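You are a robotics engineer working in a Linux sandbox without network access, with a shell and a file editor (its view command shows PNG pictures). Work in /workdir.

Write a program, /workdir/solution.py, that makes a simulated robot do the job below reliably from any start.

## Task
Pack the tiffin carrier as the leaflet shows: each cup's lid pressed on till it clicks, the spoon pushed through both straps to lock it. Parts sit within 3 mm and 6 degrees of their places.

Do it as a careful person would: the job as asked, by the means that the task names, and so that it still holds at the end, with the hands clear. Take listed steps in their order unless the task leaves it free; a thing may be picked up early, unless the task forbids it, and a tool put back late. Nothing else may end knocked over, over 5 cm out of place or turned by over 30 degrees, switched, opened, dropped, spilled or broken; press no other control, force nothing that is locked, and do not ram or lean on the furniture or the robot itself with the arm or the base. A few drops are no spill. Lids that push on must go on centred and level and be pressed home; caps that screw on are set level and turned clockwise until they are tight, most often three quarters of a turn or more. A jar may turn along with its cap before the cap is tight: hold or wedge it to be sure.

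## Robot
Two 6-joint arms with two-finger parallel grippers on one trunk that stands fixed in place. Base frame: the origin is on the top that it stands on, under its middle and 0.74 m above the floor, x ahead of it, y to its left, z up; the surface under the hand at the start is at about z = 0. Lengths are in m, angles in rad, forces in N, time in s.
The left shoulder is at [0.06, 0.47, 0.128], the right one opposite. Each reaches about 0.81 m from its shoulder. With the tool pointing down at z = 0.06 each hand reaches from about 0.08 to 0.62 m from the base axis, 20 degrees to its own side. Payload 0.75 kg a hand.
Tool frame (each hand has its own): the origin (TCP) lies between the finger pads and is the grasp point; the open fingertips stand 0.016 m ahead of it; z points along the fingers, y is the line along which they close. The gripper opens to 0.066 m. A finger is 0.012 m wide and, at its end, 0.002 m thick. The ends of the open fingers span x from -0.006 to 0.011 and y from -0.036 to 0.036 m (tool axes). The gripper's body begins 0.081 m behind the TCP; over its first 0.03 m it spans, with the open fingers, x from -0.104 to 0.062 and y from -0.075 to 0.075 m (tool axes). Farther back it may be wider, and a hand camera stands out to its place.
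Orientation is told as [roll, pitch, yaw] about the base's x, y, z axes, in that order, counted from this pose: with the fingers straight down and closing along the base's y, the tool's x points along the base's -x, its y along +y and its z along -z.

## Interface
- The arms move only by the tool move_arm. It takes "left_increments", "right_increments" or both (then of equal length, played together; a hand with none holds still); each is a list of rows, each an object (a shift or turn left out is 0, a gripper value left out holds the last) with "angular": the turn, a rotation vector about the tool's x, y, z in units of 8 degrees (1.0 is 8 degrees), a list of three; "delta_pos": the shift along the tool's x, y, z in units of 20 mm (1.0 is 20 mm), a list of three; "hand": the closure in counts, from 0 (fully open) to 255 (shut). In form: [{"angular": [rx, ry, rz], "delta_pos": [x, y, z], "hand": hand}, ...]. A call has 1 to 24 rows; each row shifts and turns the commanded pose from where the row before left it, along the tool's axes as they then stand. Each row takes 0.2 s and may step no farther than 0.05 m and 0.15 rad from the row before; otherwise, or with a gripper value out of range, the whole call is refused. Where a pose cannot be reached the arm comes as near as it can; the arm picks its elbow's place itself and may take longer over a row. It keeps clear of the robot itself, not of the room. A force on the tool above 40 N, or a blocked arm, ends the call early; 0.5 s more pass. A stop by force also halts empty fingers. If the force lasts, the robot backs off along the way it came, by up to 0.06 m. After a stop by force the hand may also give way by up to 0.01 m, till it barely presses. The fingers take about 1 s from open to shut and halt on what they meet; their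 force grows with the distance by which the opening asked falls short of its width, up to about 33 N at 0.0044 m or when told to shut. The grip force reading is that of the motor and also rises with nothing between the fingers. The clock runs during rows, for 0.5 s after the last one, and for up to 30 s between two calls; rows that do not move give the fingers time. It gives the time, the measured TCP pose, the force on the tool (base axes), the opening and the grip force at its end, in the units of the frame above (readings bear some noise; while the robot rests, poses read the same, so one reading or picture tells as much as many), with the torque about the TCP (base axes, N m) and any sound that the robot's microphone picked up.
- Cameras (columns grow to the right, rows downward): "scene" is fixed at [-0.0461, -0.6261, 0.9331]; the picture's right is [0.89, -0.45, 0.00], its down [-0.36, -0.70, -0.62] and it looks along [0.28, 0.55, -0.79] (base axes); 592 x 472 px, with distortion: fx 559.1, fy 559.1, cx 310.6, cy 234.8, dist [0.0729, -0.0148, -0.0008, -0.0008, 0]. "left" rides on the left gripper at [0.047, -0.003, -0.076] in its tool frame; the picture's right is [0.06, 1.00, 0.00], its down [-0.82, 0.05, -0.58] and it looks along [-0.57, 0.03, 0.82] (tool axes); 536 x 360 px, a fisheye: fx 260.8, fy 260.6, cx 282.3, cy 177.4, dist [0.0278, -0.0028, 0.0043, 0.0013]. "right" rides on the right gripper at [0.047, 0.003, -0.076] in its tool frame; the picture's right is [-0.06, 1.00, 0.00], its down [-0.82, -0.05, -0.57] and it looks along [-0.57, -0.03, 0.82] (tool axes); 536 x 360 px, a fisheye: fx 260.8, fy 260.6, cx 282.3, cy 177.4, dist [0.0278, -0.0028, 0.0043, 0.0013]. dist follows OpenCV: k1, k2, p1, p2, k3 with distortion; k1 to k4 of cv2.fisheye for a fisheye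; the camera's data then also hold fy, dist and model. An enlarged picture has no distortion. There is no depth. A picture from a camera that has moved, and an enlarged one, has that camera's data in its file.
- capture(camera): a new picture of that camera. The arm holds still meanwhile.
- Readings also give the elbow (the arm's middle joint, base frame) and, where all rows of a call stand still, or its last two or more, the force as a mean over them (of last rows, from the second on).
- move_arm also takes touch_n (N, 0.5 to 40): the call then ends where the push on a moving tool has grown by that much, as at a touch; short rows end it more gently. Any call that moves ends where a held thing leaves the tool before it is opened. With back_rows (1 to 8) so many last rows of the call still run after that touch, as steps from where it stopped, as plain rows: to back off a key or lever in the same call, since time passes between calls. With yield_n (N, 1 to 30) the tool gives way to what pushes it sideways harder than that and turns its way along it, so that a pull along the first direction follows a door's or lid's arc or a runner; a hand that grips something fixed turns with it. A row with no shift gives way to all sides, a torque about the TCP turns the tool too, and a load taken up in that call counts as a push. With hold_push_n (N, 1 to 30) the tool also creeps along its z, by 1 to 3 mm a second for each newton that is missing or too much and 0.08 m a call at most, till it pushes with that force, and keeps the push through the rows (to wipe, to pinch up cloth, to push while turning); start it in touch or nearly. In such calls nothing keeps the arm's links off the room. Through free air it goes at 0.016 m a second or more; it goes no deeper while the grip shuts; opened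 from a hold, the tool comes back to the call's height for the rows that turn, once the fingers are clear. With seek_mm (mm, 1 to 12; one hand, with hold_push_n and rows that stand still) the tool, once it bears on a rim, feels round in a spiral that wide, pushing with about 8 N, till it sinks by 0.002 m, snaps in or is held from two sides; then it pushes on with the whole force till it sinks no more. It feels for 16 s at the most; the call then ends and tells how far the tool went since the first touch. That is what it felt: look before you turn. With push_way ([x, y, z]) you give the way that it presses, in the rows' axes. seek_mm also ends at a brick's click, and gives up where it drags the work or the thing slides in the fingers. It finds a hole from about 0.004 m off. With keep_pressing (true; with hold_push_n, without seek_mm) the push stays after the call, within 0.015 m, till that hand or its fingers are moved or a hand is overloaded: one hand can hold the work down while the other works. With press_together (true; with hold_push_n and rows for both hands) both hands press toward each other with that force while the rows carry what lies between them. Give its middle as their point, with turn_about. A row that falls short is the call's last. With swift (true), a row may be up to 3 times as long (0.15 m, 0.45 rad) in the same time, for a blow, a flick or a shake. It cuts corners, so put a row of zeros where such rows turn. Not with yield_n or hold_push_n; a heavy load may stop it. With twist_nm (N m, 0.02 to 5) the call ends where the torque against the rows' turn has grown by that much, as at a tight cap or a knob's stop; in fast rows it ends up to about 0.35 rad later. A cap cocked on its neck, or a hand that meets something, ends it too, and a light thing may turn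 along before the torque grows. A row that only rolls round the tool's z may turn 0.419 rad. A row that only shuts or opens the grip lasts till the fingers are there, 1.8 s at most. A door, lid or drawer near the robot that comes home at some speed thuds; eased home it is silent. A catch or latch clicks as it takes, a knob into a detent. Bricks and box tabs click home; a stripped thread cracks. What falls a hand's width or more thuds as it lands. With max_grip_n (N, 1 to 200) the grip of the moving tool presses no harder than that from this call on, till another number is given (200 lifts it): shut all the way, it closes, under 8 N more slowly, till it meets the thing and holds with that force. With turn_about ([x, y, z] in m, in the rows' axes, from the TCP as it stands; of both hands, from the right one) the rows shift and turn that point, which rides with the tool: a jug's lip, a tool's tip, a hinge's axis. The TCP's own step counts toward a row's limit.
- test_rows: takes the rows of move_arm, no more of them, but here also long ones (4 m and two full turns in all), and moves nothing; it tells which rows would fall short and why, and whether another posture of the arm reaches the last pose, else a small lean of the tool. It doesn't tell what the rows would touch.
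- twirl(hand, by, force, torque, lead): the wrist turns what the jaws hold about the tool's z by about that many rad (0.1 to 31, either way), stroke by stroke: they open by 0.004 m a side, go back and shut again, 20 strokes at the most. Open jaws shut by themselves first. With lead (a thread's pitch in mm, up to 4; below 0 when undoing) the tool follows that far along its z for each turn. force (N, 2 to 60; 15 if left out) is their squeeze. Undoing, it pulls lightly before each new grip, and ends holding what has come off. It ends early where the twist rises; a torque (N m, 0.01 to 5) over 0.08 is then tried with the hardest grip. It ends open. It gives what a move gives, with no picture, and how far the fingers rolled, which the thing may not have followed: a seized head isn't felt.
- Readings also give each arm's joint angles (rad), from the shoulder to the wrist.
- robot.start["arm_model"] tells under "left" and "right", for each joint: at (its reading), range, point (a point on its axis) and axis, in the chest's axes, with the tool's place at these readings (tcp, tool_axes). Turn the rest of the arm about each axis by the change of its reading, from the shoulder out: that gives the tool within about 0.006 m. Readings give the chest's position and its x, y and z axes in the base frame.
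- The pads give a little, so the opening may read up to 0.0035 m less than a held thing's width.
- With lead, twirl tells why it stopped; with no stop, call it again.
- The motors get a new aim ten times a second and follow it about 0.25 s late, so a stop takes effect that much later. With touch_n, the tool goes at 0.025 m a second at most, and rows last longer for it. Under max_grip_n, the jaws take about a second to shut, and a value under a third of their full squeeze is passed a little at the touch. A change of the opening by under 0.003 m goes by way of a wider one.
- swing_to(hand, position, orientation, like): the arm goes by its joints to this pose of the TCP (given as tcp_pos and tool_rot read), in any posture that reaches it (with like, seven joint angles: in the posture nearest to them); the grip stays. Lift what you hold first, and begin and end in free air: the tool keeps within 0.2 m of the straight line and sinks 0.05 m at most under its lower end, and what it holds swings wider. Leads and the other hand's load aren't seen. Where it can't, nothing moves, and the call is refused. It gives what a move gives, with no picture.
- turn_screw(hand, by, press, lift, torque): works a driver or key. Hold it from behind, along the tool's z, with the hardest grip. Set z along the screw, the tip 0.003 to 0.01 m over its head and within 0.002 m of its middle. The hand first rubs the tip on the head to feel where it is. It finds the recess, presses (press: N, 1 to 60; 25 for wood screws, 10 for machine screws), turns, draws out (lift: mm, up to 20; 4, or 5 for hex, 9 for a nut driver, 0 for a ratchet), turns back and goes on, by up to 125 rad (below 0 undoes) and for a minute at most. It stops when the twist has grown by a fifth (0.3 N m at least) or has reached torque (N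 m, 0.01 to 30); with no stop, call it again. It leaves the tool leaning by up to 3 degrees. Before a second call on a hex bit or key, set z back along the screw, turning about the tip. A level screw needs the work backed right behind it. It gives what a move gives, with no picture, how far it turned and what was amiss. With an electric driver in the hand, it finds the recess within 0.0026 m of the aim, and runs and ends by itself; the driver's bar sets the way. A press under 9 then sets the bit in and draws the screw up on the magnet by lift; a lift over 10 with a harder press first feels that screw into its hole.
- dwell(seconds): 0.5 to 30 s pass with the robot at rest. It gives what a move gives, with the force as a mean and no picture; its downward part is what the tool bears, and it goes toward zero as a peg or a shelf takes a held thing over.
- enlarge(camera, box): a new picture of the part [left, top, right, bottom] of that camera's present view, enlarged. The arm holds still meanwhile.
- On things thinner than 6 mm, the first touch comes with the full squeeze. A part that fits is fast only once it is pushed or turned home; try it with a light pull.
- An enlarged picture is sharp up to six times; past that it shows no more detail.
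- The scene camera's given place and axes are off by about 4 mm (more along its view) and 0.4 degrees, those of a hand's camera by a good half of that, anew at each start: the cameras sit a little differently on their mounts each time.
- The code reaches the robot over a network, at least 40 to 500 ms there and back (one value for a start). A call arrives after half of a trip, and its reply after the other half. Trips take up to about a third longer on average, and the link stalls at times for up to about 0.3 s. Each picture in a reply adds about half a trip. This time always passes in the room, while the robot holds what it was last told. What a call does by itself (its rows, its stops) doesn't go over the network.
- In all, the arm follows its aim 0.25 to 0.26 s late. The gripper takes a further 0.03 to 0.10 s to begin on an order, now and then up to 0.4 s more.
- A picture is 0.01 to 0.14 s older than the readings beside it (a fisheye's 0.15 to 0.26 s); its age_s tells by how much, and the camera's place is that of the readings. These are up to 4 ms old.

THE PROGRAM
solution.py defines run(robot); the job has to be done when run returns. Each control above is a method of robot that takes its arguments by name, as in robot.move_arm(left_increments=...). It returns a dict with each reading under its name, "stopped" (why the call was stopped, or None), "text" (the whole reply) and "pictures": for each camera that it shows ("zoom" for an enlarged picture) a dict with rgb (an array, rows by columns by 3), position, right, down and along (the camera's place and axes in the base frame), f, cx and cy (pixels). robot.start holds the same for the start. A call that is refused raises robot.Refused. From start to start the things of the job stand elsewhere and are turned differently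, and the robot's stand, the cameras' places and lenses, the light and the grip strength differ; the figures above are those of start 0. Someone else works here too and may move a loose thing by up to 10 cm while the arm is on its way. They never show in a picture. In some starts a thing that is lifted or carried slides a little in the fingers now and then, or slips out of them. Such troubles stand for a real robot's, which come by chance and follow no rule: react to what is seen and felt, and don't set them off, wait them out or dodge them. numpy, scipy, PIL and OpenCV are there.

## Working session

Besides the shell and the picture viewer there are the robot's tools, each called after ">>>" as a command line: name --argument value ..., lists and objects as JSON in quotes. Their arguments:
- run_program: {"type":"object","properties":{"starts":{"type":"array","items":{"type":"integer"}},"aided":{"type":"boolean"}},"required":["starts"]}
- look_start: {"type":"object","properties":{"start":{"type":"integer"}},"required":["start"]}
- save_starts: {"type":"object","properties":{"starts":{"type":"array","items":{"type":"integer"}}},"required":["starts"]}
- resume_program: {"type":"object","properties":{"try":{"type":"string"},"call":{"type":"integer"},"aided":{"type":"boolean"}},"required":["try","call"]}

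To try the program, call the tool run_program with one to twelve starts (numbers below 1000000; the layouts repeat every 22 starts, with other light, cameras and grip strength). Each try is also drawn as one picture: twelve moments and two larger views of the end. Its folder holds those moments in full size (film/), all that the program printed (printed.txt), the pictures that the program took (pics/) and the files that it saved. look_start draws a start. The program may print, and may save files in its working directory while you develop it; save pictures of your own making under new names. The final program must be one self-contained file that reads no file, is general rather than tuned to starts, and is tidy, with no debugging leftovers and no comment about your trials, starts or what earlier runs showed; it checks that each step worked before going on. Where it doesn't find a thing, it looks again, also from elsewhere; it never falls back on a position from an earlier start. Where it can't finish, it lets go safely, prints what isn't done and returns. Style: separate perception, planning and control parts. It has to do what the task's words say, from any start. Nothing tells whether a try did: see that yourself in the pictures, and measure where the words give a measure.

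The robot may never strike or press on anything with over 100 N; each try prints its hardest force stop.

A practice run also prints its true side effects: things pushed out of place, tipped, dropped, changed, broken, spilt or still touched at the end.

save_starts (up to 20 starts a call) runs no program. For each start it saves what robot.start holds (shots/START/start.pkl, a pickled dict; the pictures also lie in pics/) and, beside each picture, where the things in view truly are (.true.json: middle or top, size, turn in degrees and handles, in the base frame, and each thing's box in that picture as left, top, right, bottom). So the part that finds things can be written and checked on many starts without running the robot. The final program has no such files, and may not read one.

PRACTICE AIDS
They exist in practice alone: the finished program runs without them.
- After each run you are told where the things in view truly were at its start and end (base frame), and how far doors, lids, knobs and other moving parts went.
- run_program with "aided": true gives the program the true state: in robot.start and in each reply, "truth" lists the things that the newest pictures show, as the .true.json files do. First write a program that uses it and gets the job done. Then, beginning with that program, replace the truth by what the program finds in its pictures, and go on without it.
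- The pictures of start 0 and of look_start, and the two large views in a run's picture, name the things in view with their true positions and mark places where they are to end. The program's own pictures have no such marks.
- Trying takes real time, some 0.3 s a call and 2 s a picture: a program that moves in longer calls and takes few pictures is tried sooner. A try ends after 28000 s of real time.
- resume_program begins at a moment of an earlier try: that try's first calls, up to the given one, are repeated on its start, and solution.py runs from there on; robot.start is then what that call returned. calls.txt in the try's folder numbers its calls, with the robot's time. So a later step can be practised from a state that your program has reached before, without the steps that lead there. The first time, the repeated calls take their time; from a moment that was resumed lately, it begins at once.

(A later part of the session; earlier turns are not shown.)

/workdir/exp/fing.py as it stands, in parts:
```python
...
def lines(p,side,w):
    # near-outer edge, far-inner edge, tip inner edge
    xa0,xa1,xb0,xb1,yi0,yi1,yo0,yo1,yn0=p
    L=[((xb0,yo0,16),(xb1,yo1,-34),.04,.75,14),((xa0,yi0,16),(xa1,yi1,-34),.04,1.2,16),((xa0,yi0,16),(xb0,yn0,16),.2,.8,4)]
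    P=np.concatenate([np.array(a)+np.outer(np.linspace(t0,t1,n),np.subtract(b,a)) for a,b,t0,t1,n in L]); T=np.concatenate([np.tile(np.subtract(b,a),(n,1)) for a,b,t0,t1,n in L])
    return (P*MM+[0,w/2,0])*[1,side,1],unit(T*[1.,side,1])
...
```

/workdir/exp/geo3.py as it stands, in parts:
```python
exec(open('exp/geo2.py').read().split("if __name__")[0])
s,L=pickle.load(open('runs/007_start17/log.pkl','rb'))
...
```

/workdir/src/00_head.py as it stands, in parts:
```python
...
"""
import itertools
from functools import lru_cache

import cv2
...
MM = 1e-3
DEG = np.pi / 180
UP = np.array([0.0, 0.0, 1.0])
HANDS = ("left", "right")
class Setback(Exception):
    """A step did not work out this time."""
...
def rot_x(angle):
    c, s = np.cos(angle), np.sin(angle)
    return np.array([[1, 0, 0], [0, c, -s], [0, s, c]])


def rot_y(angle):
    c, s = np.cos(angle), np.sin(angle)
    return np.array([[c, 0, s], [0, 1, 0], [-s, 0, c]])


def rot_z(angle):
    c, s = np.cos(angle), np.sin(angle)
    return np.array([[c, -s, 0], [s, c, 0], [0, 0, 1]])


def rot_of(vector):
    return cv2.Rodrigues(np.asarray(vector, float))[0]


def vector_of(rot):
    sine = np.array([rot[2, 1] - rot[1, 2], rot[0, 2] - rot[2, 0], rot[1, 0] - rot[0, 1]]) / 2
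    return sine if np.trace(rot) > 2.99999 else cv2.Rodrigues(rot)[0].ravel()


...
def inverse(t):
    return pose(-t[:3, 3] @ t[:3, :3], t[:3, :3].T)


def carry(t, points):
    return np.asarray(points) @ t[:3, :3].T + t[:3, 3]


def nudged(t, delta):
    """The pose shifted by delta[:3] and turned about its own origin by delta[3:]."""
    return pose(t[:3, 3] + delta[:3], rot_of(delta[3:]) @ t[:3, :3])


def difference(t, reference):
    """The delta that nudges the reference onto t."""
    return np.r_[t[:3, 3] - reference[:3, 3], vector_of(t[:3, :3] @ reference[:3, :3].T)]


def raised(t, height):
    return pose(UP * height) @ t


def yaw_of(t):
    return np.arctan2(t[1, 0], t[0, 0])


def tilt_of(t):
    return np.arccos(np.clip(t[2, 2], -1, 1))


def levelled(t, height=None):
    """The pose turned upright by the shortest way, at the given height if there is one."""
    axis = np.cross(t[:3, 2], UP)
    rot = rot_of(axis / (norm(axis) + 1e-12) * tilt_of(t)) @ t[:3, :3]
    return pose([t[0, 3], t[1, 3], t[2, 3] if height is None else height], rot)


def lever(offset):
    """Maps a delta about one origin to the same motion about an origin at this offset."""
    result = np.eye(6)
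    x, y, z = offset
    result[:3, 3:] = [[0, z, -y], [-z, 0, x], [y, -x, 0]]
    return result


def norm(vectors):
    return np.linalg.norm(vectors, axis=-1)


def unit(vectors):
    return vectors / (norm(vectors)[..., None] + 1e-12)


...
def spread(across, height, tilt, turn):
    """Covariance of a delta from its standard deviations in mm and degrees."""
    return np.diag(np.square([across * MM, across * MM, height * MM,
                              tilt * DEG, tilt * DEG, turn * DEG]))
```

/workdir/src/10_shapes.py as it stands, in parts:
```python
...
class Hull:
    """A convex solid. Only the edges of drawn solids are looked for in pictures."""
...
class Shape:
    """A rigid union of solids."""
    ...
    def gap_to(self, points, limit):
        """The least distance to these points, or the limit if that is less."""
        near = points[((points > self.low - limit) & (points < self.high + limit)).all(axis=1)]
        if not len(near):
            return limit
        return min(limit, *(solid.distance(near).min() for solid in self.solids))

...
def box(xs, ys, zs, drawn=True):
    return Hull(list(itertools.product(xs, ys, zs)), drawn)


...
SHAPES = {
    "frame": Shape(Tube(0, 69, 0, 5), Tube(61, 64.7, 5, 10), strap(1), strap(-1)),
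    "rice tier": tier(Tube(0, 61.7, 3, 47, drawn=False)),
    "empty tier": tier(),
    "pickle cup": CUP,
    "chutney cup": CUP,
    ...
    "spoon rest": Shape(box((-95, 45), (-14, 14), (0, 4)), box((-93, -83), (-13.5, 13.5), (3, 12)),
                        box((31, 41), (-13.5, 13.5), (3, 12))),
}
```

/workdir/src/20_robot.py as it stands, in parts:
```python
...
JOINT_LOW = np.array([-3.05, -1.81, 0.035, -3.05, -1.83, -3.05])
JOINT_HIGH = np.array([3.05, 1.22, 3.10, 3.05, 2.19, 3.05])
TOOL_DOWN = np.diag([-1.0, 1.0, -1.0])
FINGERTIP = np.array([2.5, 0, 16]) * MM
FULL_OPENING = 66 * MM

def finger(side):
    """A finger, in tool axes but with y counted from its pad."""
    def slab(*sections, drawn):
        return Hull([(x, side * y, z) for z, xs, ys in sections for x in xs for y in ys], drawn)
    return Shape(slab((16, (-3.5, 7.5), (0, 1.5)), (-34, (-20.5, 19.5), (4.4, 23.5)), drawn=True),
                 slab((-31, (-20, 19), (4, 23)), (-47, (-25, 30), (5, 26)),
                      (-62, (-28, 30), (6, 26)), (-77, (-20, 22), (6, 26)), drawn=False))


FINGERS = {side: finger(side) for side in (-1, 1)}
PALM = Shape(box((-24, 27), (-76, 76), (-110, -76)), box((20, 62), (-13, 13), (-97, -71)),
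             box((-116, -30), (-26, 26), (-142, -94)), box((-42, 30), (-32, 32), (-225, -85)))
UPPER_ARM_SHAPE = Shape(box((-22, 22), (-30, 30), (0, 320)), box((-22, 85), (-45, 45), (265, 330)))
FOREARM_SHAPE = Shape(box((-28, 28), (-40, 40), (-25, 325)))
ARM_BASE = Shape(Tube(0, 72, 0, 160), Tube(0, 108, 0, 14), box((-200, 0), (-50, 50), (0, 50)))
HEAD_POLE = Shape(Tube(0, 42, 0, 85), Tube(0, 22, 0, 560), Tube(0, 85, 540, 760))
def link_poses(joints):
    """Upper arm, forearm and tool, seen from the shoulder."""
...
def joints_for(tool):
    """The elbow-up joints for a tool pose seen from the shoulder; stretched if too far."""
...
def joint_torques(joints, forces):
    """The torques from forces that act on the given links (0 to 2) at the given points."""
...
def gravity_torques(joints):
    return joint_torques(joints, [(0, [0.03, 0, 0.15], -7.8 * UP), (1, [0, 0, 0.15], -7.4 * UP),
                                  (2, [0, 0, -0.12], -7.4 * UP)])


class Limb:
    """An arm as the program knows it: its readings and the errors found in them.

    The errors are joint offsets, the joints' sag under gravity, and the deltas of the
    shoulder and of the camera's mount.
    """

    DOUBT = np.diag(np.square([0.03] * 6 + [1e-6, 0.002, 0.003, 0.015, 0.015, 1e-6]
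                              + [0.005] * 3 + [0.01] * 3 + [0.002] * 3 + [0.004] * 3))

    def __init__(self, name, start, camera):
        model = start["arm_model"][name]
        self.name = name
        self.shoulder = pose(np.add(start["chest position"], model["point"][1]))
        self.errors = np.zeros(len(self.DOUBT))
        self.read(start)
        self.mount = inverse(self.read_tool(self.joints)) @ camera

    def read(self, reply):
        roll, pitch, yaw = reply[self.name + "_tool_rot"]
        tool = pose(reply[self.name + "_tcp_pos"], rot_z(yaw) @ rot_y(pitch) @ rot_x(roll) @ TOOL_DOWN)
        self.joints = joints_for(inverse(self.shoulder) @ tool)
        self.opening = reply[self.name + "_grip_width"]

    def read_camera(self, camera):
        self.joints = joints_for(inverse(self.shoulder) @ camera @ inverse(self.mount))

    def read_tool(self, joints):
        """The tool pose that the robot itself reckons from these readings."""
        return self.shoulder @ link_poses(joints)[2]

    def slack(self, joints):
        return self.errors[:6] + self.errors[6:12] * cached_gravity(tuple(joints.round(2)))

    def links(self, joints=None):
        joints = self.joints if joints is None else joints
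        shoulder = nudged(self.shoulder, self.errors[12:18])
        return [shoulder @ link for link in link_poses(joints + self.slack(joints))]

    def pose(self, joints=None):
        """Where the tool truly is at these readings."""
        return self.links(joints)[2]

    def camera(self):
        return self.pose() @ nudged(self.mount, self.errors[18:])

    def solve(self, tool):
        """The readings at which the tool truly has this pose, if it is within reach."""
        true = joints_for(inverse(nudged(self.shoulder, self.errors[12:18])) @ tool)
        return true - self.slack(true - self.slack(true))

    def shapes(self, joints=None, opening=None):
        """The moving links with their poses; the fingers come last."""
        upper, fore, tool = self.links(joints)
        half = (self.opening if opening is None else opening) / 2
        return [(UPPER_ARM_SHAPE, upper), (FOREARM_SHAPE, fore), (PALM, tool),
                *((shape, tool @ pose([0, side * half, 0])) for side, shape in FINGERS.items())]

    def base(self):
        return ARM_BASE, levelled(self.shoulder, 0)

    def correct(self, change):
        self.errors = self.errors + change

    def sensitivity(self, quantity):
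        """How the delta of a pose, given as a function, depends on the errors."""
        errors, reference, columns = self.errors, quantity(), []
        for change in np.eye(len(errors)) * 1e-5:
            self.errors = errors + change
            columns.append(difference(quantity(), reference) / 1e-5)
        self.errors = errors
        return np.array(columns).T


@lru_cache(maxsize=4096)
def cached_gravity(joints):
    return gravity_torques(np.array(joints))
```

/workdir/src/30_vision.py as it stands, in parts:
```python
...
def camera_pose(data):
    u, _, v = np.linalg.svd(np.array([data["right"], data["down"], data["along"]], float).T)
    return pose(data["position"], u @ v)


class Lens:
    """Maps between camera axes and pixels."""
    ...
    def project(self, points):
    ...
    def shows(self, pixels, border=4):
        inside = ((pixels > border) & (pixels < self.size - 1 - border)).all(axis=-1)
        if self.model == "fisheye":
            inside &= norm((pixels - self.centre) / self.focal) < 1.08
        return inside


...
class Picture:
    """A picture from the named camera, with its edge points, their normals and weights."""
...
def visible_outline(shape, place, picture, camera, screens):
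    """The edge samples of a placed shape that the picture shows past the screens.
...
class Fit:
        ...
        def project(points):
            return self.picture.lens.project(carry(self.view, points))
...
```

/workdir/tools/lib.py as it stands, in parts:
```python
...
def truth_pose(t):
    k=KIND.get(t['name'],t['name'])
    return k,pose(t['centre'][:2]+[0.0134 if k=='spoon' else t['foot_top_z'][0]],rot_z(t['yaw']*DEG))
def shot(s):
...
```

```bash
cd /workdir && python3 - <<'E'
import re
p='src/20_robot.py'; s=open(p).read()
s=s.replace('''FINGERTIP = np.array([2.5, 0, 16]) * MM
''','''PAD, PAD_RADIUS = np.array([3.1, 0, 11]) * MM, 5 * MM
''')
s=s.replace('''slab((16, (-3.5, 7.5), (0, 1.5)), (-34, (-20.5, 19.5), (4.4, 23.5)), drawn=True)''','''slab((16, (-1.9, 8.1), (0, 1.7)), (-34, (-17.8, 18.8), (4, 21.1)), drawn=True)''')
a=s.index('class Limb:'); b=s.index('@lru_cache')
s=s[:a]+'''class Limb:
    """An arm as the program knows it: its readings and the errors found in them.

    The errors are joint offsets, the joints' sag under gravity and the shoulder's delta.
    """

    DOUBT = np.diag(np.square([0.03] * 6 + [1e-6, 0.002, 0.003, 0.015, 0.015, 1e-6]
                              + [0.005] * 3 + [0.01] * 3))

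    def __init__(self, name, start):
        self.name = name
        self.shoulder = pose(np.add(start["chest position"], start["arm_model"][name]["point"][1]))
        self.errors = np.zeros(len(self.DOUBT))
        self.read(start)

    def read(self, reply):
        roll, pitch, yaw = reply[self.name + "_tool_rot"]
        rot = rot_z(yaw) @ rot_y(pitch) @ rot_x(roll) @ TOOL_DOWN
        self.read_pose(pose(reply[self.name + "_tcp_pos"], rot))
        self.opening = reply[self.name + "_grip_width"]

    def read_pose(self, tool):
        self.joints = joints_for(inverse(self.shoulder) @ tool)

    def reckoned(self, joints):
        """The tool pose that the robot itself reckons from these readings."""
        return self.shoulder @ link_poses(joints)[2]

    def slack(self, joints):
        return self.errors[:6] + self.errors[6:12] * cached_gravity(tuple(joints.round(2)))

    def links(self, joints=None):
        joints = self.joints if joints is None else joints
        shoulder = nudged(self.shoulder, self.errors[12:])
        return [shoulder @ link for link in link_poses(joints + self.slack(joints))]

    def pose(self, joints=None):
        """Where the tool truly is at these readings."""
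        return self.links(joints)[2]

    def true_joints(self, tool):
        return joints_for(inverse(nudged(self.shoulder, self.errors[12:])) @ tool)

    def solve(self, tool):
        """The readings at which the tool truly has this pose, if it is within reach."""
        true = self.true_joints(tool)
        return true - self.slack(true - self.slack(true))

    def shapes(self, joints=None, opening=None):
        """Upper arm, forearm, palm and the two fingers, with their poses."""
        upper, fore, tool = self.links(joints)
        half = (self.opening if opening is None else opening) / 2
        return [(UPPER_ARM_SHAPE, upper), (FOREARM_SHAPE, fore), (PALM, tool),
                *((shape, tool @ pose([0, side * half, 0])) for side, shape in FINGERS.items())]

    def base(self):
        return ARM_BASE, levelled(self.shoulder, 0)

    def correct(self, change):
        self.errors = self.errors + change

    def sensitivity(self):
        """How the delta of the tool's pose depends on the errors."""
        errors, reference, columns = self.errors, self.pose(), []
        for change in np.eye(len(errors)) * 1e-5:
            self.errors = errors + change
            columns.append(difference(self.pose(), reference) / 1e-5)
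        self.errors = errors
        return np.array(columns).T


'''+s[b:]
open(p,'w').write(s)
p='src/10_shapes.py'; s=open(p).read()
s=s.replace('''                        box((31, 41), (-13.5, 13.5), (3, 12))),
''','''                        box((31, 41), (-13.5, 13.5), (3, 12))),
    "leaflet": Shape(Hull([(x + thick, y, z) for x, z in ((0, 0), (148, 260)) for y in (-208, 208)
                           for thick in (0, 2)]), box((0, 189), (-208, 208), (0, 1))),
''')
open(p,'w').write(s)
p='src/00_head.py'; s=open(p).read()
s=s.replace("import itertools\n","import itertools\nfrom collections import namedtuple\n")
open(p,'w').write(s)
E
cat > src/40_world.py <<'E'
# ======================================================================================
# Perception: the world model
# ======================================================================================

class Thing:
    """A part or a camera, with its pose relative to its bearer: a limb, a thing or none."""

    def __init__(self, kind, local, bearer=None):
        self.kind, self.shape = kind, SHAPES.get(kind)
        self.local, self.bearer = local, bearer

    def pose(self):
        return base_of(self.bearer) @ self.local

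    def goes_with(self, other):
        return other in (self, self.bearer) or isinstance(self.bearer, Thing) and self.bearer.goes_with(other)

    def correct(self, change):
        self.local = nudged(self.local, change)


def base_of(bearer):
    return np.eye(4) if bearer is None else bearer.pose()


def axes_of(bearer):
    """Turns a delta from the bearer's axes into the base's."""
    return np.kron(np.eye(2), base_of(bearer)[:3, :3])


class World:
    """A Kalman filter over the poses of things and cameras and the errors of the limbs."""

    def __init__(self, start):
        self.things, self.slots, self.doubt = [], {}, np.zeros((0, 0))
        self.limbs = {name: self.enrol(Limb(name, start), Limb.DOUBT) for name in HANDS}
        self.cameras = {}
        for name, data in start["pictures"].items():
            limb = self.limbs.get(name)
            camera = Thing("camera", inverse(base_of(limb)) @ camera_pose(data), limb)
            doubt = spread(2.3, 2.8, 0.25, 0.25) if limb else spread(5, 6, 0.45, 0.45)
            self.cameras[name] = self.enrol(camera, doubt)

    def enrol(self, item, doubt):
        slot = self.slots[item] = slice(len(self.doubt), len(self.doubt) + len(doubt))
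        self.doubt = np.pad(self.doubt, (0, len(doubt)))
        self.doubt[slot, slot] = doubt
        return item

    def loose(self, kind):
        return [thing for thing in self.things if thing.kind == kind and thing.bearer is None]

    def held_by(self, limb):
        return next((thing for thing in self.things if thing.bearer is limb), None)

    def slopes(self, item, origin):
        """How the item's delta about this origin depends on the state."""
        if item is None:
            return np.zeros((6, len(self.doubt)))
        is_limb = isinstance(item, Limb)
        result = self.slopes(None if is_limb else item.bearer, origin)
        own = item.sensitivity() if is_limb else axes_of(item.bearer)
        result[:, self.slots[item]] = lever(origin - item.pose()[:3, 3]) @ own
        return result

    def surprise(self, rows, values, noise):
        return values @ np.linalg.solve(rows @ self.doubt @ rows.T + noise, values)

    def update(self, rows, values, noise):
        shared = rows @ self.doubt
        gain = np.linalg.solve(shared @ rows.T + noise, shared).T
        lessened = self.doubt - gain @ shared
        self.doubt = (lessened + lessened.T) / 2
        for item, slot in self.slots.items():
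            item.correct(gain[slot] @ values)

    def loosen(self, thing, doubt):
        """Allows that the thing has moved on its bearer."""
        axes, slot = axes_of(thing.bearer), self.slots[thing]
        self.doubt[slot, slot] += axes.T @ doubt @ axes

    def unsettle(self, limb, angles):
        """Allows that the joints' offsets have changed by about these angles."""
        index = self.slots[limb].start + np.arange(6)
        self.doubt[index, index] += np.square(angles)

    def pin(self, thing, place, doubt, reference=None):
        """Takes in that the thing stands at this place, as seen from the reference."""
        origin = thing.pose()[:3, 3]
        rows = self.slopes(thing, origin) - self.slopes(reference, origin)
        self.update(rows, difference(place, thing.pose()), doubt)

    def hand_over(self, thing, bearer):
        place = thing.pose()
        change = np.eye(len(self.doubt))
        change[self.slots[thing]] = axes_of(bearer).T @ (self.slopes(thing, place[:3, 3])
                                                         - self.slopes(bearer, place[:3, 3]))
        self.doubt = change @ self.doubt @ change.T
        thing.bearer, thing.local = bearer, inverse(base_of(bearer)) @ place

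    def fixtures(self):
        return [(HEAD_POLE, pose())] + [limb.base() for limb in self.limbs.values()]


class Eyes:
    """Takes pictures and corrects the world model by them."""

    def __init__(self, robot, world):
        self.robot, self.world = robot, world
        self.scene_lens = Lens(robot.start["pictures"]["scene"])

    def hand_picture(self, limb):
        picture = Picture(self.robot.capture(camera=limb.name)["pictures"][limb.name], limb.name)
        start = self.robot.start
        mount = inverse(Limb(limb.name, start).pose()) @ camera_pose(start["pictures"][limb.name])
        limb.read_pose(picture.read_pose @ inverse(mount))
        return picture

    def scene_tile(self, centre, width):
        size = self.scene_lens.size
        half = size / size[0] * np.clip(width, size[0] / 6, size[0]) / 2
        centre = np.clip(centre, half, size - half)
        corners = np.r_[centre - half, centre + half].round().astype(int)
        return self.robot.enlarge(camera="scene", box=corners.tolist())["pictures"]["zoom"]

    def scene_picture(self, point, radius):
        """An enlarged view of a ball."""
        seen = carry(inverse(self.world.cameras["scene"].pose()), point)
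        width = 2.6 * radius * self.scene_lens.focal[0] / seen[2]
        return Picture(self.scene_tile(self.scene_lens.project(seen), width), "scene")

    def screens(self, picture, things=()):
        """What may hide these things in the picture."""
        world = self.world
        screens = [(*fixture, 3 * MM) for fixture in world.fixtures()]
        for name, limb in world.limbs.items():
            if name == picture.camera:
                screens += [(*link, 1.2 * MM) for link in limb.shapes() if link[0] is not PALM]
            else:
                screens += [(*link, 3 * MM) for link in limb.shapes()]
        return screens + [(t.shape, t.pose(), -0.3 * MM) for t in world.things if t not in things]

    def outline(self, picture, thing):
        return visible_outline(thing.shape, thing.pose(), picture, self.world.cameras[picture.camera].pose(),
                               self.screens(picture, [thing]))

    def match(self, picture, anchor, samples, slack, blur):
        """Fits edge samples that go with the anchor, which may have moved within the slack.

        The blur is what the samples' own errors leave open. Gives the fit with the rows,
        values and noise for the filter.
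        """
        world, camera = self.world, self.world.cameras[picture.camera]
        origin = samples[:, 0].mean(axis=0)
        slopes = world.slopes(anchor, origin) - world.slopes(camera, origin)
        shift = lever(origin - base_of(anchor)[:3, 3])
        fit = Fit(picture, camera.pose(), samples, origin,
                  slopes @ world.doubt @ slopes.T + shift @ slack @ shift.T + blur)
        floor = np.hypot(0.2, 0.4 * fit.pixel / MM)
        noise = np.eye(6) + fit.rows @ (blur + spread(floor, floor, 0.25, 0.2)) @ fit.rows.T
        return fit, (fit.rows @ slopes, fit.values, noise)

    def measure(self, picture, thing, slack=spread(0, 0, 0, 0), whole=False):
        """Corrects the thing's pose; as a whole, it is seen with all that it bears.

        Tells whether it is there, or None if the picture cannot show that.
        """
        parts = [t for t in self.world.things if t.goes_with(thing)] if whole else [thing]
        outlines = [self.outline(picture, part) for part in parts]
        samples = np.concatenate([outline for outline, _ in outlines])
        if len(samples) < 16 or max(share for _, share in outlines) < 0.25:
            return None
        fit, reading = self.match(picture, thing, samples, slack, 0)
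        if fit.quality < 0.42:
            return False
        if self.world.surprise(*reading) > 14:
            self.world.loosen(thing, slack)
        if self.world.surprise(*reading) > 60:
            return False
        self.world.update(*reading)
        return True

    def align(self, picture, things):
        """Finds where a hand's camera is from things that are roughly known."""
        samples = np.concatenate([self.outline(picture, thing)[0] for thing in things])
        if len(samples) > 30:
            fit, reading = self.match(picture, None, samples, spread(0, 0, 0, 0), spread(2, 2, 0.5, 0.5))
            if fit.quality > 0.3:
                self.world.update(*reading)

    def check_mount(self, picture):
        """Finds how a hand's camera sits from the fingers that it shows."""
        limb, camera = self.world.limbs[picture.camera], self.world.cameras[picture.camera]
        samples = np.concatenate([visible_outline(*finger, picture, camera.pose(), [])[0]
                                  for finger in limb.shapes()[3:]])
        fit, reading = self.match(picture, limb, samples, spread(0, 0, 0, 0), spread(0.2, 0.3, 0.3, 0.3))
        if fit.quality > 0.5 and self.world.surprise(*reading) < 30:
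            self.world.update(*reading)


E
cat > src/60_planning.py <<'E'
# ======================================================================================
# Planning: grasps
#
# A grasp holds the tool's pose in the part's axes, the part's width there, the openings
# for taking and for letting go, and what it costs to choose it.
# ======================================================================================

Grasp = namedtuple("Grasp", "tool width opening release cost")
Transfer = namedtuple("Transfer", "limb grasp turn place cost")
ROUND = ("pickle cup", "chutney cup", "lid")


def pinch(point, bearing, lean, roll=0):
    """The tool pose that closes along the bearing, its pads reaching down to the point."""
    rot = rot_z((bearing - 90) * DEG) @ rot_x(roll * DEG) @ rot_y(lean * DEG) @ TOOL_DOWN
    pad = np.multiply(point, MM) + UP * PAD_RADIUS * (abs(rot[2, 0]) + abs(rot[2, 2]))
    return pose(pad - rot @ PAD, rot)


def both_ways(*angles):
    return [0] + [side * angle for angle in angles for side in (-1, 1)]


def grasps_for(thing):
    def family(point, bearings, leans, sizes, cost=0, roll=0):
        return [Grasp(pinch(point, bearing, lean, roll), *np.multiply(sizes, MM), cost + abs(lean) / 15)
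                for bearing in bearings for lean in leans]

    steep = both_ways(15, 28, 38, 45, 50, 54)
    if thing.kind == "lid":
        options = family((0, 0, 8.7), [0], steep, (12.4, 30, 20))
    elif thing.kind in ROUND:
        options = (family((26, 0, 23.5), [0, 180], both_ways(12, 24), (2.3, 16, 8))
                   + family((0, 0, 17), [0], steep, (53, 66, 66), cost=0.3))
    elif thing.kind == "cover":
        options = family((0, 0, 37.5), [0], steep[:7], (8.6, 30, 24))
    elif thing.kind == "spoon":
        depth = min(4, thing.pose()[2, 3] / MM)
        options = [grasp for roll in both_ways(8, 16, 24) for grasp in
                   family((62, 0, -depth), [90, -90], steep, (12.5, 40, 38), abs(roll) / 4, roll)]
    else:
        floor = 49 if thing.kind == "rice tier" else 44
        options = [grasp for angle in both_ways(15, 30) for grasp in
                   family(rot_z(angle * DEG) @ [0, 63, floor], [90 + angle, angle - 90],
                          both_ways(12, 24), (2.7, 18, 10), abs(angle) / 15)]
    return sorted(options, key=lambda grasp: grasp.cost)


def symmetries(thing):
    count = 24 if thing.kind in ROUND else 1 if thing.kind == "spoon" else 2
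    return [pose(rot=rot_z(2 * np.pi * k / count)) for k in range(count)]


# ======================================================================================
# Planning: clearance and paths
# ======================================================================================

def gap_between(movers, obstacles, limit):
    """The least distance between two lists of placed shapes, or the limit if that is less."""
    if not obstacles:
        return limit
    centres = np.array([carry(place, shape.centre) for shape, place in obstacles])
    radii = np.array([shape.radius for shape, _ in obstacles])
    for shape, place in movers:
        for k in np.flatnonzero(norm(centres - carry(place, shape.centre)) < radii + shape.radius + limit):
            other, where = obstacles[k]
            relative = inverse(where) @ place
            limit = other.gap_to(carry(relative, shape.skin), limit)
            limit = shape.gap_to(carry(inverse(relative), other.skin), limit)
            if limit <= 0:
                return 0
    return limit


def height_of(movers):
    return min((shape.skin @ place[2, :3]).min() + place[2, 3] for shape, place in movers)


def strain(joints):
    """What a posture costs: more near the joints' limits and with the arm stretched."""
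    room = np.minimum(joints - JOINT_LOW, JOINT_HIGH - joints).min()
    if room < 0.03 or joints[2] < 0.42 or joints[4] < 0.2:
        return np.inf
    return (max(0, 1 - room / 0.25) ** 2 + 8 * max(0, 1.15 - joints[2]) ** 2
            + 4 * max(0, 0.6 - joints[4]) + 0.04 * joints[5] ** 2)


def straight(limb, start, goal, step=4 * MM):
    """The joint path on which the tool goes straight from one pose to another."""
    delta = difference(goal, start)
    count = int(max(norm(delta[:3]) / step, norm(delta[3:]) / 0.05)) + 1
    return [limb.solve(nudged(start, delta * (k + 1) / count)) for k in range(count)]


class Planner:
    """Chooses arms, grasps, spots and paths in the world as it is known."""

    def __init__(self, world):
        self.world = world

    def obstacles(self, limb, without=()):
        world = self.world
        links = [link for other in world.limbs.values() if other is not limb for link in other.shapes()]
        things = [(t.shape, t.pose()) for t in world.things if t not in without and not t.goes_with(limb)]
        return world.fixtures() + links + things

    def overhang(self, tool):
        """How far the hand reaches out over the table beyond the things that are known."""
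        spots = np.concatenate([carry(t.pose(), t.shape.skin[::12]) for t in self.world.things]
                               + [[[0, 0, 0], self.world.limbs["left"].shoulder[:3, 3]]])
        planes = ConvexHull(spots[:, :2]).equations
        hand = carry(tool, PALM.skin[::12])
        return max(0, (hand[:, :2] @ planes[:, :2].T + planes[:, 2]).max())

    def crowding(self, limb, tools, opening, obstacles):
        """What it costs that the hand passes near things at these poses."""
        gap = 15 * MM
        for tool in tools:
            links = limb.shapes(limb.solve(tool), opening)
            gap = min(gap, height_of(links[1:3]) / 2, gap_between(links[1:3], obstacles, 2 * gap) / 2)
            gap = gap_between(links[3:], obstacles, gap)
            if gap < 1.5 * MM:
                return np.inf
        return 9 * MM / gap - 0.6 + 12 * self.overhang(tools[0])

    def best_stance(self, limb, ways, opening, obstacles, bound):
        """The cost and index of the best of these ways, each a list of tool poses."""
        costs = [max(strain(limb.true_joints(tool) - limb.errors[:6]) for tool in (way[0], way[-1]))
                 for way in ways]
        best = np.inf, None
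        for k in np.argsort(costs):
            if costs[k] >= min(bound, best[0]):
                break
            cost = costs[k] + self.crowding(limb, ways[k], opening, obstacles)
            if cost < min(bound, best[0]):
                best = cost, k
        return best

    def transfer(self, thing, way_in, bound, source=None):
        """The best way to take a thing and bring it to the first pose of the way in.

        The way in holds the thing's poses from its place back to free air.
        """
        source = thing.pose() if source is None else source
        turns, best = symmetries(thing), None
        for grasp, limb in itertools.product(grasps_for(thing), self.world.limbs.values()):
            obstacles = self.obstacles(limb, [thing])
            ways = [[place @ turn @ grasp.tool for place in way_in] for turn in turns]
            put, j = self.best_stance(limb, ways, grasp.release, obstacles, bound - grasp.cost)
            if j is None:
                continue
            ways = [[raised(source @ turn @ grasp.tool, height) for height in (0, 0.02, 0.05)] for turn in turns]
            take, i = self.best_stance(limb, ways, grasp.opening, obstacles, bound - grasp.cost - put)
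            if i is not None:
                bound = grasp.cost + put + take
                best = Transfer(limb, grasp, turns[i], way_in[0] @ turns[j], bound)
        return best

    def route(self, limb, goal):
        """Joint paths, leg by leg, that lead to a tool pose and keep what is held upright."""
        held, obstacles = self.world.held_by(limb), self.obstacles(limb)

        def upright(joints):
            if held is None:
                return joints
            return limb.solve(levelled(limb.pose(joints) @ held.local) @ inverse(held.local))

        def gap(joints):
            links = limb.shapes(joints)
            load = [(held.shape, links[2][1] @ held.local)] if held else []
            least = min(height_of(links[1:] + load), gap_between(links[2:3] + load, links[:1], 25 * MM))
            return gap_between(links[1:] + load, obstacles, least)

        def via(tool, height, radius):
            tool = raised(tool, max(0, height - tool[2, 3]))
            outward = (tool[:3, 3] - limb.shoulder[:3, 3]) * [1, 1, 0]
            for reach in np.linspace(min(radius, norm(outward)), 0.36, 12):
                joints = limb.solve(pose(unit(outward) * reach - outward) @ tool)
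                if np.isfinite(strain(joints)):
                    break
            return joints

        def leg(first, last):
            count = int(abs(last - first).max() / 0.04 + norm(difference(limb.pose(last), limb.pose(first))[:3]) / 0.02)
            return [upright(first + (last - first) * (k + 1) / (count + 1)) for k in range(count)] + [last]

        ends = limb.joints, limb.solve(goal)
        needs = [min(20 * MM, 0.7 * gap(end)) for end in ends]
        best = -np.inf, None
        for radius, height in itertools.product((1, 0.4, 0.28), (0, 0.1, 0.14, 0.19, 0.25, 0.29, 0.33)):
            stops = ends[0], via(limb.pose(), height, radius), via(goal, height, radius), ends[1]
            legs = [leg(first, last) for first, last in zip(stops, stops[1:])]
            spare = 0
            for path, need in ((legs[1], 20 * MM), (legs[0], needs[0]), (legs[2], needs[1])):
                for joints in path:
                    if spare > best[0]:
                        within = (joints > JOINT_LOW).all() and (joints < JOINT_HIGH).all()
                        spare = min(spare, gap(joints) - need) if within else -np.inf
            best = max(best, (spare, legs), key=lambda option: option[0])
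            if spare == 0:
                break
        if best[0] < -12 * MM:
            raise Setback("no free way for the arm")
        return best[1]


E
cat > src/70_control.py <<'E'
# ======================================================================================
# Control
# ======================================================================================

class Arm:
    """Drives a limb. A joint rests off its command by its droop and trails it by its friction."""

    FRICTION = np.array([[3, 9, 8, 2.5, 4.5, 2.5], [0, 1.8, 0, 0, 0, 0]]) * 1e-3
    DROOP = np.array([[0, 3.5, 0, 0, 1.5, 0], [0, 3, 1.7, 8, 4, 0]]) * 1e-3
    COMPLIANCE = np.array([12, 7.6, 4.4, 33, 13, 80]) * 1e-3

    def __init__(self, robot, world, limb):
        self.robot, self.world, self.limb = robot, world, limb
        self.aim, self.aim_known = limb.reckoned(limb.joints), False
        self.trims = {way: np.zeros(6) for way in (-1, 1)}
        self.reply, self.clicks = robot.start, 0

    def take_in(self, reply):
        self.reply = reply
        self.clicks += "click" in reply["text"].lower()
        for limb in self.world.limbs.values():
            before = limb.joints
            limb.read(reply)
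            self.world.unsettle(limb, 0.002 * np.sqrt(abs(limb.joints - before)))

    def command(self, joints, ways, push=0 * UP):
        """The joint command that holds these readings, each joint moving one way or resting."""
        held, tool = self.world.held_by(self.limb), self.limb.pose(joints)
        forces = [(2, PAD, -push)] + ([(2, held.local[:3, 3], -UP * WEIGHTS[held.kind])] if held else [])
        load = gravity_torques(joints)
        trim = (self.trims[1] * (1 + ways) + self.trims[-1] * (1 - ways)) / 2
        return (joints + trim + ways * (self.FRICTION[0] + self.FRICTION[1] * abs(load))
                - self.DROOP[0] - self.DROOP[1] * load - self.COMPLIANCE * joint_torques(joints, forces))

    def send(self, commands, closure=None):
        """Plays joint commands as rows; the robot keeps its last aim between calls."""
        rows = []
        for goal in map(self.limb.reckoned, commands):
            start, delta = self.aim, difference(goal, self.aim)
            count = int(max(norm(delta[:3]) / 0.048, norm(delta[3:]) / 0.145)) + 1
            for k in range(count):
                aim = nudged(start, delta * (k + 1) / count)
                step = inverse(self.aim) @ aim
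                rows.append({"delta_pos": (step[:3, 3] / 0.02).tolist(),
                             "angular": (vector_of(step[:3, :3]) / (8 * DEG)).tolist()})
                self.aim = aim
        if closure is not None:
            rows[0]["hand"] = closure
        for chunk in np.array_split(rows, -(-len(rows) // 24)):
            self.take_in(self.robot.move_arm(**{self.limb.name + "_increments": list(chunk)}))
            if self.reply["stopped"]:
                self.aim, self.aim_known = self.limb.reckoned(self.limb.joints), False
                raise Setback(f"the arm stopped: {self.reply['stopped']}")

    def regain_aim(self):
        """Sets the robot's aim anew; this needs free air."""
        name = self.limb.name
        self.take_in(self.robot.swing_to(hand=name, position=self.reply[name + "_tcp_pos"],
                                         orientation=self.reply[name + "_tool_rot"],
                                         like=self.reply[name + "_joint angles"]))

    def paced(self, path, speed):
        """One joint vector for each row of a path, starting and ending softly."""
        tools = [self.limb.reckoned(joints) for joints in path]
        deltas = np.array([difference(b, a) for a, b in zip(tools, tools[1:])])
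        effort = np.cumsum(np.r_[0, np.maximum(norm(deltas[:, :3]), 0.3 * norm(deltas[:, 3:])) + 1e-9])
        count = int(effort[-1] / (0.2 * speed) + min(2, effort[-1] / 0.01)) + 1
        rates = np.minimum(2.5, np.minimum(np.arange(count), np.arange(count)[::-1]) + 1)
        marks = np.cumsum(rates) / rates.sum() * effort[-1]
        return list(np.array([np.interp(marks, effort, column) for column in np.transpose(path)]).T)

    def follow(self, legs, speed, free=True):
        """Follows joint paths, leading each joint by its friction; in free air it learns the lead."""
        commands, last = [], self.limb.joints
        for path in legs:
            rows = self.paced([last] + path, speed)
            moves = np.ptp([last] + rows, axis=0) > 0.0012
            for joints in rows:
                ways, last = np.sign(joints - last) * moves, joints
                commands.append(self.command(joints, ways))
        self.send(commands + commands[-1:] + [self.command(last, 0)])
        if free:
            for way, trim in self.trims.items():
                trim += 0.5 * (ways == way) * np.clip(last - self.limb.joints, -0.008, 0.008)
                trim.clip(-0.015, 0.015, out=trim)

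    def travel(self, legs):
        if not self.aim_known:
            self.aim = self.limb.reckoned(self.limb.joints)
            self.regain_aim()
            self.aim_known = True
        self.follow(legs, 0.17)

    def slide(self, goal, speed=0.06, free=True):
        self.follow([straight(self.limb, self.limb.pose(), goal)], speed, free)

    def miss(self, goal, point=PAD):
        """How far a point of the tool is from where it would be at the goal; turns count too."""
        tool = self.limb.pose()
        return np.hypot(norm(carry(tool, point) - carry(goal, point)), 0.05 * norm(difference(tool, goal)[3:]))

    def settle(self, goal, tolerance, point=PAD):
        for _ in range(6):
            if self.miss(goal, point) < tolerance:
                break
            self.slide(goal)

    def press(self, goal, push, rows=3):
        """Aims at the goal while the fingertips push with this force."""
        joints = self.limb.solve(goal)
        ways = np.clip((self.limb.solve(pose(unit(push) * MM) @ goal) - joints) / 0.001, -1, 1)
        start = joints_for(inverse(self.limb.shoulder) @ self.aim)
        self.send(np.linspace(start, self.command(joints, ways, push), rows + 1)[1:])

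    def relax(self):
        self.send([self.command(self.limb.joints, 0)])

    def grip(self, opening):
        closure = int(round(255 * (1 - opening / FULL_OPENING)))
        self.take_in(self.robot.move_arm(**{self.limb.name + "_increments": [{"hand": closure}]}))


E
```

```text
(no output)
```

```bash
cd /workdir && python3 - <<'E'
p='src/60_planning.py'; s=open(p).read()
s=s.replace("def route(self, limb, goal):","def route(self, limb, goal, lowest=0):")
s=s.replace("tool = raised(tool, max(0, height - tool[2, 3]))","tool = raised(tool, max(0, max(lowest, height) - tool[2, 3]))")
open(p,'w').write(s)
E
cat > src/80_job.py <<'E'
# ======================================================================================
# The job
# ======================================================================================

WEIGHTS = {"rice tier": 2.0, "empty tier": 1.0, "cover": 0.7, "pickle cup": 0.3, "chutney cup": 0.3,
           "lid": 0.1, "spoon": 0.3}
FRAME_FLOOR, TIER_PITCH, TIER_FLOOR, LID_SEAT, STRAP_TOP = np.array([4, 56, 3, 26.5, 203.3]) * MM
CUP_RADIUS, CUP_BEARINGS = 32.5 * MM, (90 * DEG, 210 * DEG, 330 * DEG)
NUDGED, SLIPPED = spread(3, 0.1, 0.1, 3), spread(2, 2, 4, 4)
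RESTS = {"left": pose([0.30, 0.47, 0.31], TOOL_DOWN),
         "right": pose([0.06, -0.88, 0.31], rot_z(-np.pi / 2) @ TOOL_DOWN)}


class Packer:
    def __init__(self, robot):
        self.world = World(robot.start)
        self.eyes, self.planner = Eyes(robot, self.world), Planner(self.world)
        self.arms = {limb: Arm(robot, self.world, limb) for limb in self.world.limbs.values()}

    def go(self, limb, goal, lowest=0):
        self.arms[limb].travel(self.planner.route(limb, goal, lowest))

    def look(self, limb, thing, slack, whole=False):
        picture = self.eyes.hand_picture(limb)
        return self.eyes.measure(picture, thing, slack, whole)

    def calibrate(self, limb):
        picture = self.eyes.hand_picture(limb)
        self.eyes.check_mount(picture)
        self.eyes.align(picture, self.world.things)
        for thing in sorted(self.world.things, key=lambda t: norm(t.pose()[:3, 3] - limb.pose()[:3, 3]))[:8]:
            self.eyes.measure(picture, thing)

    def take(self, thing, transfer):
        limb, grasp, arm = transfer.limb, transfer.grasp, self.arms[transfer.limb]
        thing.local = thing.local @ transfer.turn
        arm.grip(FULL_OPENING)
        self.go(limb, raised(thing.pose() @ grasp.tool, 0.07))
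        self.calibrate(limb)
        arm.grip(grasp.opening)
        arm.slide(raised(thing.pose() @ grasp.tool, 0.026))
        if not self.look(limb, thing, NUDGED):
            raise Setback(f"the {thing.kind} is not where it was")
        arm.settle(raised(thing.pose() @ grasp.tool, 0.023), 2.5 * MM)
        arm.slide(raised(thing.pose() @ grasp.tool, 0.003))
        arm.settle(thing.pose() @ grasp.tool, 0.8 * MM)
        arm.grip(0)
        self.world.hand_over(thing, limb)
        self.world.loosen(thing, SLIPPED)
        arm.slide(raised(limb.pose(), 0.04))
        if not self.look(limb, thing, SLIPPED):
            raise Setback(f"the {thing.kind} is not in the hand")


E
cat > tools/dev.py <<'E'
# ---------------- development wrapper (never part of the final file) ----------------
import pickle, time, traceback
np.set_printoptions(precision=1, suppress=True, linewidth=200)
KIND={'tiffin frame':'frame','tiffin cover':'cover','locking spoon':'spoon','cup lid':'lid'}
class DEV: log=[]; lines=[]; truth=[]; t=0; npic=0; hook=None
def say(*a):
    DEV.lines.append('%3d %5.0f '%(len(DEV.log),DEV.t)+' '.join(str(x) for x in a))
class Rec:
    def __init__(s,r):
        s.r=r; s.start=r.start; s.Refused=r.Refused; DEV.truth=r.start.get('truth',[])
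    def __getattr__(s,name):
        def f(**kw):
            r=getattr(s.r,name)(**kw)
            d={k:v for k,v in r.items() if k!='pictures'}
            d['pictures']={c:{k:v for k,v in p.items() if k!='rgb'} for c,p in r.get('pictures',{}).items()}
            DEV.log.append((name,kw,d)); DEV.t=r.get('time',DEV.t); DEV.truth=r.get('truth') or DEV.truth
            extra=[l for l in r['text'].split('\n') if not l.startswith(('time','left_','right_','chest','left joints','right joints','taken'))]
            if (extra and name!='enlarge') or r['stopped']: say('  !!',name,r['stopped'],extra)
            return r
        return f
MID={'frame':101.7,'rice tier':31,'empty tier':31,'pickle cup':16,'chutney cup':16,'lid':10,'cover':25,'spoon':0}
def terr(thing):
    if thing.kind not in MID or not DEV.truth: return ''
    T=thing.pose(); c=carry(T,UP*MID[thing.kind]*MM)
    ts=[t for t in DEV.truth if KIND.get(t['name'],t['name'])==thing.kind]
    if not ts: return ''
    t=min(ts,key=lambda t:norm(t['centre']-c))
    e=(c-t['centre'])*1e3
    if norm(e)>60: return 'err far'
    y='' if thing.kind in ROUND else ' yaw %.1f'%((yaw_of(T)/DEG-t['yaw']+90)%180-90)
    return 'err %s%s tilt %.1f/%s'%(e,y,tilt_of(T)/DEG,t['tilt'])
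def wrap(cls,name,after=None,before=None):
    f=getattr(cls,name)
    def g(s,*a,**k):
        b=before(s,*a,**k) if before else None
        r=f(s,*a,**k)
        if after: after(s,r,b,*a,**k)
        return r
    setattr(cls,name,g)
def _match(s,r,b,picture,anchor,samples,*a):
    DEV.fit=r[0]; DEV.sur=s.world.surprise(*r[1])
    if not isinstance(anchor,Thing): say('   fit',picture.camera,'mount' if anchor else 'align','n',len(samples),'q %.2f'%r[0].quality,'sur %.0f'%DEV.sur,r[0].delta*1e3)
    if DEV.hook: DEV.hook(picture,anchor,r[0])
wrap(Eyes,'match',_match)
def _m0(s,picture,thing,*a,**k): DEV.fit=None
def _m1(s,r,b,picture,thing,*a,**k):
    f=DEV.fit
    if f is not None: say('   see',picture.camera,thing.kind,r,'n',len(f.samples),'q %.2f'%f.quality,'sur %.0f'%DEV.sur,f.delta[:3]*1e3,f.delta[3:]/DEG,terr(thing))
wrap(Eyes,'measure',_m1,_m0)
wrap(Arm,'follow',lambda s,r,b,legs,*a,**k: say('  mv',s.limb.name[0],(s.limb.pose()[:3,3]*1e3).round().astype(int),'miss',difference(s.limb.pose(),s.limb.pose(legs[-1][-1]))[:3]*1e3,'dq',(s.limb.joints-legs[-1][-1])*1e3,'F',s.reply[s.limb.name+'_force']))
wrap(Arm,'press',lambda s,r,b,goal,push,*a,**k: say('  press',push,'off',difference(s.limb.pose(),goal)*1e3,'F',s.reply[s.limb.name+'_force']))
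wrap(Arm,'grip',lambda s,r,b,o,*a,**k: say('  grip %.1f -> %.1f'%(o*1e3,s.limb.opening*1e3),s.reply[s.limb.name+'_grasp_force']))
def truth_things(P):
    w=P.world
    for t in DEV.truth:
        k=KIND.get(t['name'],t['name'])
        if k not in SHAPES: continue
        T=pose(t['centre'][:2]+[0.0134 if k=='spoon' else 0],rot_z(t['yaw']*DEG))
        w.things.append(w.enrol(Thing(k,T),spread(1,0.1,0.05,1)))
        if k=='spoon': w.things.append(w.enrol(Thing('spoon rest',levelled(T,0)),spread(1,0.1,0.05,1)))
def dev_run(robot,body):
    t0=time.process_time(); R=Rec(robot)
    try: body(R)
    except Exception: say(traceback.format_exc()); print(traceback.format_exc()[-500:])
    say('cpu %.0f'%(time.process_time()-t0))
    if not hasattr(robot,'replay'):
        pickle.dump((robot.start,DEV.log),open('log.pkl','wb')); open('dev.txt','w').write('\n'.join(DEV.lines)+'\n')
E
cat > tools/build.sh <<'E'
#!/bin/bash
# build.sh final | build.sh [experiment.py]
cd /workdir
if [ "$1" = final ]; then cat src/*.py > solution.py; else cat src/*.py tools/dev.py ${1:-exp/full.py} > solution.py; fi
python3 -m py_compile solution.py && wc -l solution.py
E
chmod +x tools/build.sh
cat > exp/e1.py <<'E'
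def tiles(P):
    size=P.eyes.scene_lens.size
    return [P.eyes.scene_tile(size*np.array([u,v]),size[0]*0.37) for v in (0,.5,1) for u in (0,.5,1)]
def both(P,limb,thing,frame):
    pic=P.eyes.hand_picture(limb); P.eyes.measure(pic,thing,SLIPPED); P.eyes.measure(pic,frame,NUDGED,True)
    pic=P.eyes.scene_picture(carry(frame.pose(),UP*0.15),0.13); P.eyes.measure(pic,frame,NUDGED,True); P.eyes.measure(pic,thing,SLIPPED)
def put(P,kind,frame,seat,top,force=(3,)):
    L=P.world.limbs['left']
    thing=min(P.world.loose(kind),key=lambda t:norm(t.pose()[:3,3]-L.shoulder[:3,3]))
    tr=P.planner.transfer(thing,[raised(frame.pose()@seat,h) for h in np.linspace(0,top,5)],12)
    if tr is None: say('no transfer',kind); return
    say('== take',kind,tr.limb.name,'cost %.1f/%.1f'%(tr.cost,tr.grasp.cost))
    limb=tr.limb; arm=P.arms[limb]; seat=inverse(frame.pose())@tr.place
    P.take(thing,tr)
    say('inhand',difference(tr.grasp.tool@thing.local,pose())*1e3)
    goal=lambda h: raised(frame.pose()@seat@inverse(thing.local),h)
    P.go(limb,goal(top+0.015))
    both(P,limb,thing,frame)
    arm.settle(goal(top),0.6*MM)
    both(P,limb,thing,frame)
    say('inhand',difference(tr.grasp.tool@thing.local,pose())*1e3)
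    arm.settle(goal(top-0.003),0.6*MM)
    for h in list(np.arange(top-0.012,0.012,-0.03))+[0.010,0.005,0.0]: arm.slide(goal(h),0.03)
    for f in force:
        arm.press(goal(0),-UP*f); say(terr(thing))
    arm.relax()
    P.eyes.hand_picture(limb)
    P.world.hand_over(thing,frame); P.world.loosen(thing,spread(2,3,2,2))
    arm.grip(tr.grasp.release)
    arm.slide(raised(limb.pose(),0.05))
    both(P,limb,thing,frame)
    say('seat',difference(thing.local,seat)*1e3,[ (t['centre'],t['foot_top_z'],t['yaw'],t['tilt']) for t in DEV.truth if norm(t['centre'][:2]-frame.pose()[:2,3])<0.06])
    return thing
def body(R):
    P=Packer(R); w=P.world
    for limb in w.limbs.values(): P.go(limb,RESTS[limb.name],0.31)
    R.capture(camera='scene'); truth_things(P); tiles(P)
    w.things.append(w.enrol(Thing('leaflet',pose([0.58,0.15,0],rot_z(-0.05))),spread(0.01,0.01,0.01,0.01)))
    P.calibrate(w.limbs['left'])
    frame=w.loose('frame')[0]
    for lv,k in enumerate(('rice tier','empty tier','empty tier','cover')):
        z=FRAME_FLOOR+lv*TIER_PITCH
        put(P,k,frame,pose(UP*z),STRAP_TOP+0.008-z)
        if lv==1:
            for a in CUP_BEARINGS[:2]:
                s=pose(rot=rot_z(a))@pose([CUP_RADIUS,0,z+TIER_FLOOR])
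                cup=put(P,'pickle cup',frame,s,0.068)
                if cup: c1=cup
            put(P,'lid',frame,raised(levelled(c1.local,s[2,3]),LID_SEAT),0.04,(2,5,8,12,16,20))
def run(robot): dev_run(robot,body)
E
cat > tools/fake.py <<'E'
# a kinematic stand-in for the robot: catches plain bugs before a real try
import sys,pickle,json,numpy as np
g={'__name__':'sol'}; exec(compile(open('/workdir/solution.py').read(),'solution.py','exec'),g); globals().update({k:v for k,v in g.items() if not k.startswith('__')})
from scipy.spatial.transform import Rotation as Rot
class Fake:
    class Refused(Exception): pass
    replay=True
    def __init__(s,n):
        s.start=pickle.load(open(f'/workdir/shots/{n}/start.pkl','rb'))
        s.start['truth']=json.load(open(f'/workdir/shots/{n}/pics/000_scene.true.json'))['things']
        s.T={h:Limb(h,s.start).pose() for h in HANDS}; s.w={h:0.066 for h in HANDS}; s.t=0
    def rep(s):
        r=dict(s.start,pictures={},stopped=None,text='time',time=s.t)
        for h in HANDS:
            r[h+'_tcp_pos']=s.T[h][:3,3].tolist(); r[h+'_tool_rot']=Rot.from_matrix(s.T[h][:3,:3]@TOOL_DOWN).as_euler('xyz').tolist(); r[h+'_grip_width']=s.w[h]
        return r
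    def swing_to(s,**k): return s.rep()
    def move_arm(s,**k):
        json.dumps(k)
        for h in HANDS:
            rows=k.get(h+'_increments',[]); assert len(rows)<=24
            for r in rows:
                d=np.array(r.get('delta_pos',[0,0,0]))*.02; a=np.array(r.get('angular',[0,0,0]))*8*DEG; assert norm(d)<=.05 and norm(a)<=.15
                s.T[h]=s.T[h]@pose(d,rot_of(a)); s.t+=.2
                if 'hand' in r: s.w[h]=.066*(1-r['hand']/255)
        return s.rep()
    def capture(s,camera): return dict(text='taken',stopped=None,pictures={camera:s.start['pictures'][camera]})
    def enlarge(s,camera,box): return dict(text='taken',stopped=None,pictures={'zoom':s.start['pictures'][camera]})
Arm.command=lambda s,j,w,push=None: j
Eyes.hand_picture=Eyes.scene_picture=Eyes.check_mount=Eyes.align=lambda *a,**k: None
Eyes.measure=lambda *a,**k: True
run(Fake(int(sys.argv[1]))); print('\n'.join(l for l in DEV.lines if '  mv' not in l))
E
tools/build.sh exp/e1.py && time python3 tools/fake.py 10 | cut -c1-150 | grep -v -e grip -e press -e inhand
```

```text
1424 solution.py
 15    10 == take rice tier left cost 0.4/0.0
 38    42 err far
 41    44 seat [-0. -0. -0. -0.  0. -0.] [([0.376, 0.136, 0.102], [0.0, 0.203], -83.0, 0)]
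 41    44 == take empty tier left cost 0.5/0.0
 64    81 err far
 67    83 seat [-0. -0. -0. -0.  0. -0.] [([0.376, 0.136, 0.102], [0.0, 0.203], -83.0, 0)]
 67    83 == take pickle cup left cost 2.3/0.8
 85   105 err far
 88   107 seat [-0. -0. -0. -0.  0. -0.] [([0.376, 0.136, 0.102], [0.0, 0.203], -83.0, 0)]
 88   107 == take pickle cup left cost 3.0/1.6
108   133 err far
111   135 seat [-0. -0. -0. -0.  0. -0.] [([0.376, 0.136, 0.102], [0.0, 0.203], -83.0, 0)]
111   135 == take lid left cost 5.9/2.5
130   162 err far
131   162 err far
132   163 err far
133   164 err far
134   164 err far
135   165 err far
138   167 seat [ 0. -0. -0. -0.  0. -0.] [([0.376, 0.136, 0.102], [0.0, 0.203], -83.0, 0)]
138   167 == take empty tier left cost 0.3/0.0
159   195 err far
162   197 seat [ 0. -0. -0. -0.  0. -0.] [([0.376, 0.136, 0.102], [0.0, 0.203], -83.0, 0)]
162   197 == take cover left cost 1.0/0.0
181   221 err far
184   224 seat [ 0. -0. -0. -0.  0. -0.] [([0.376, 0.136, 0.102], [0.0, 0.203], -83.0, 0)]
184   224 cpu 11
real	0m12.015s
user	0m11.979s
sys	0m0.170s
```

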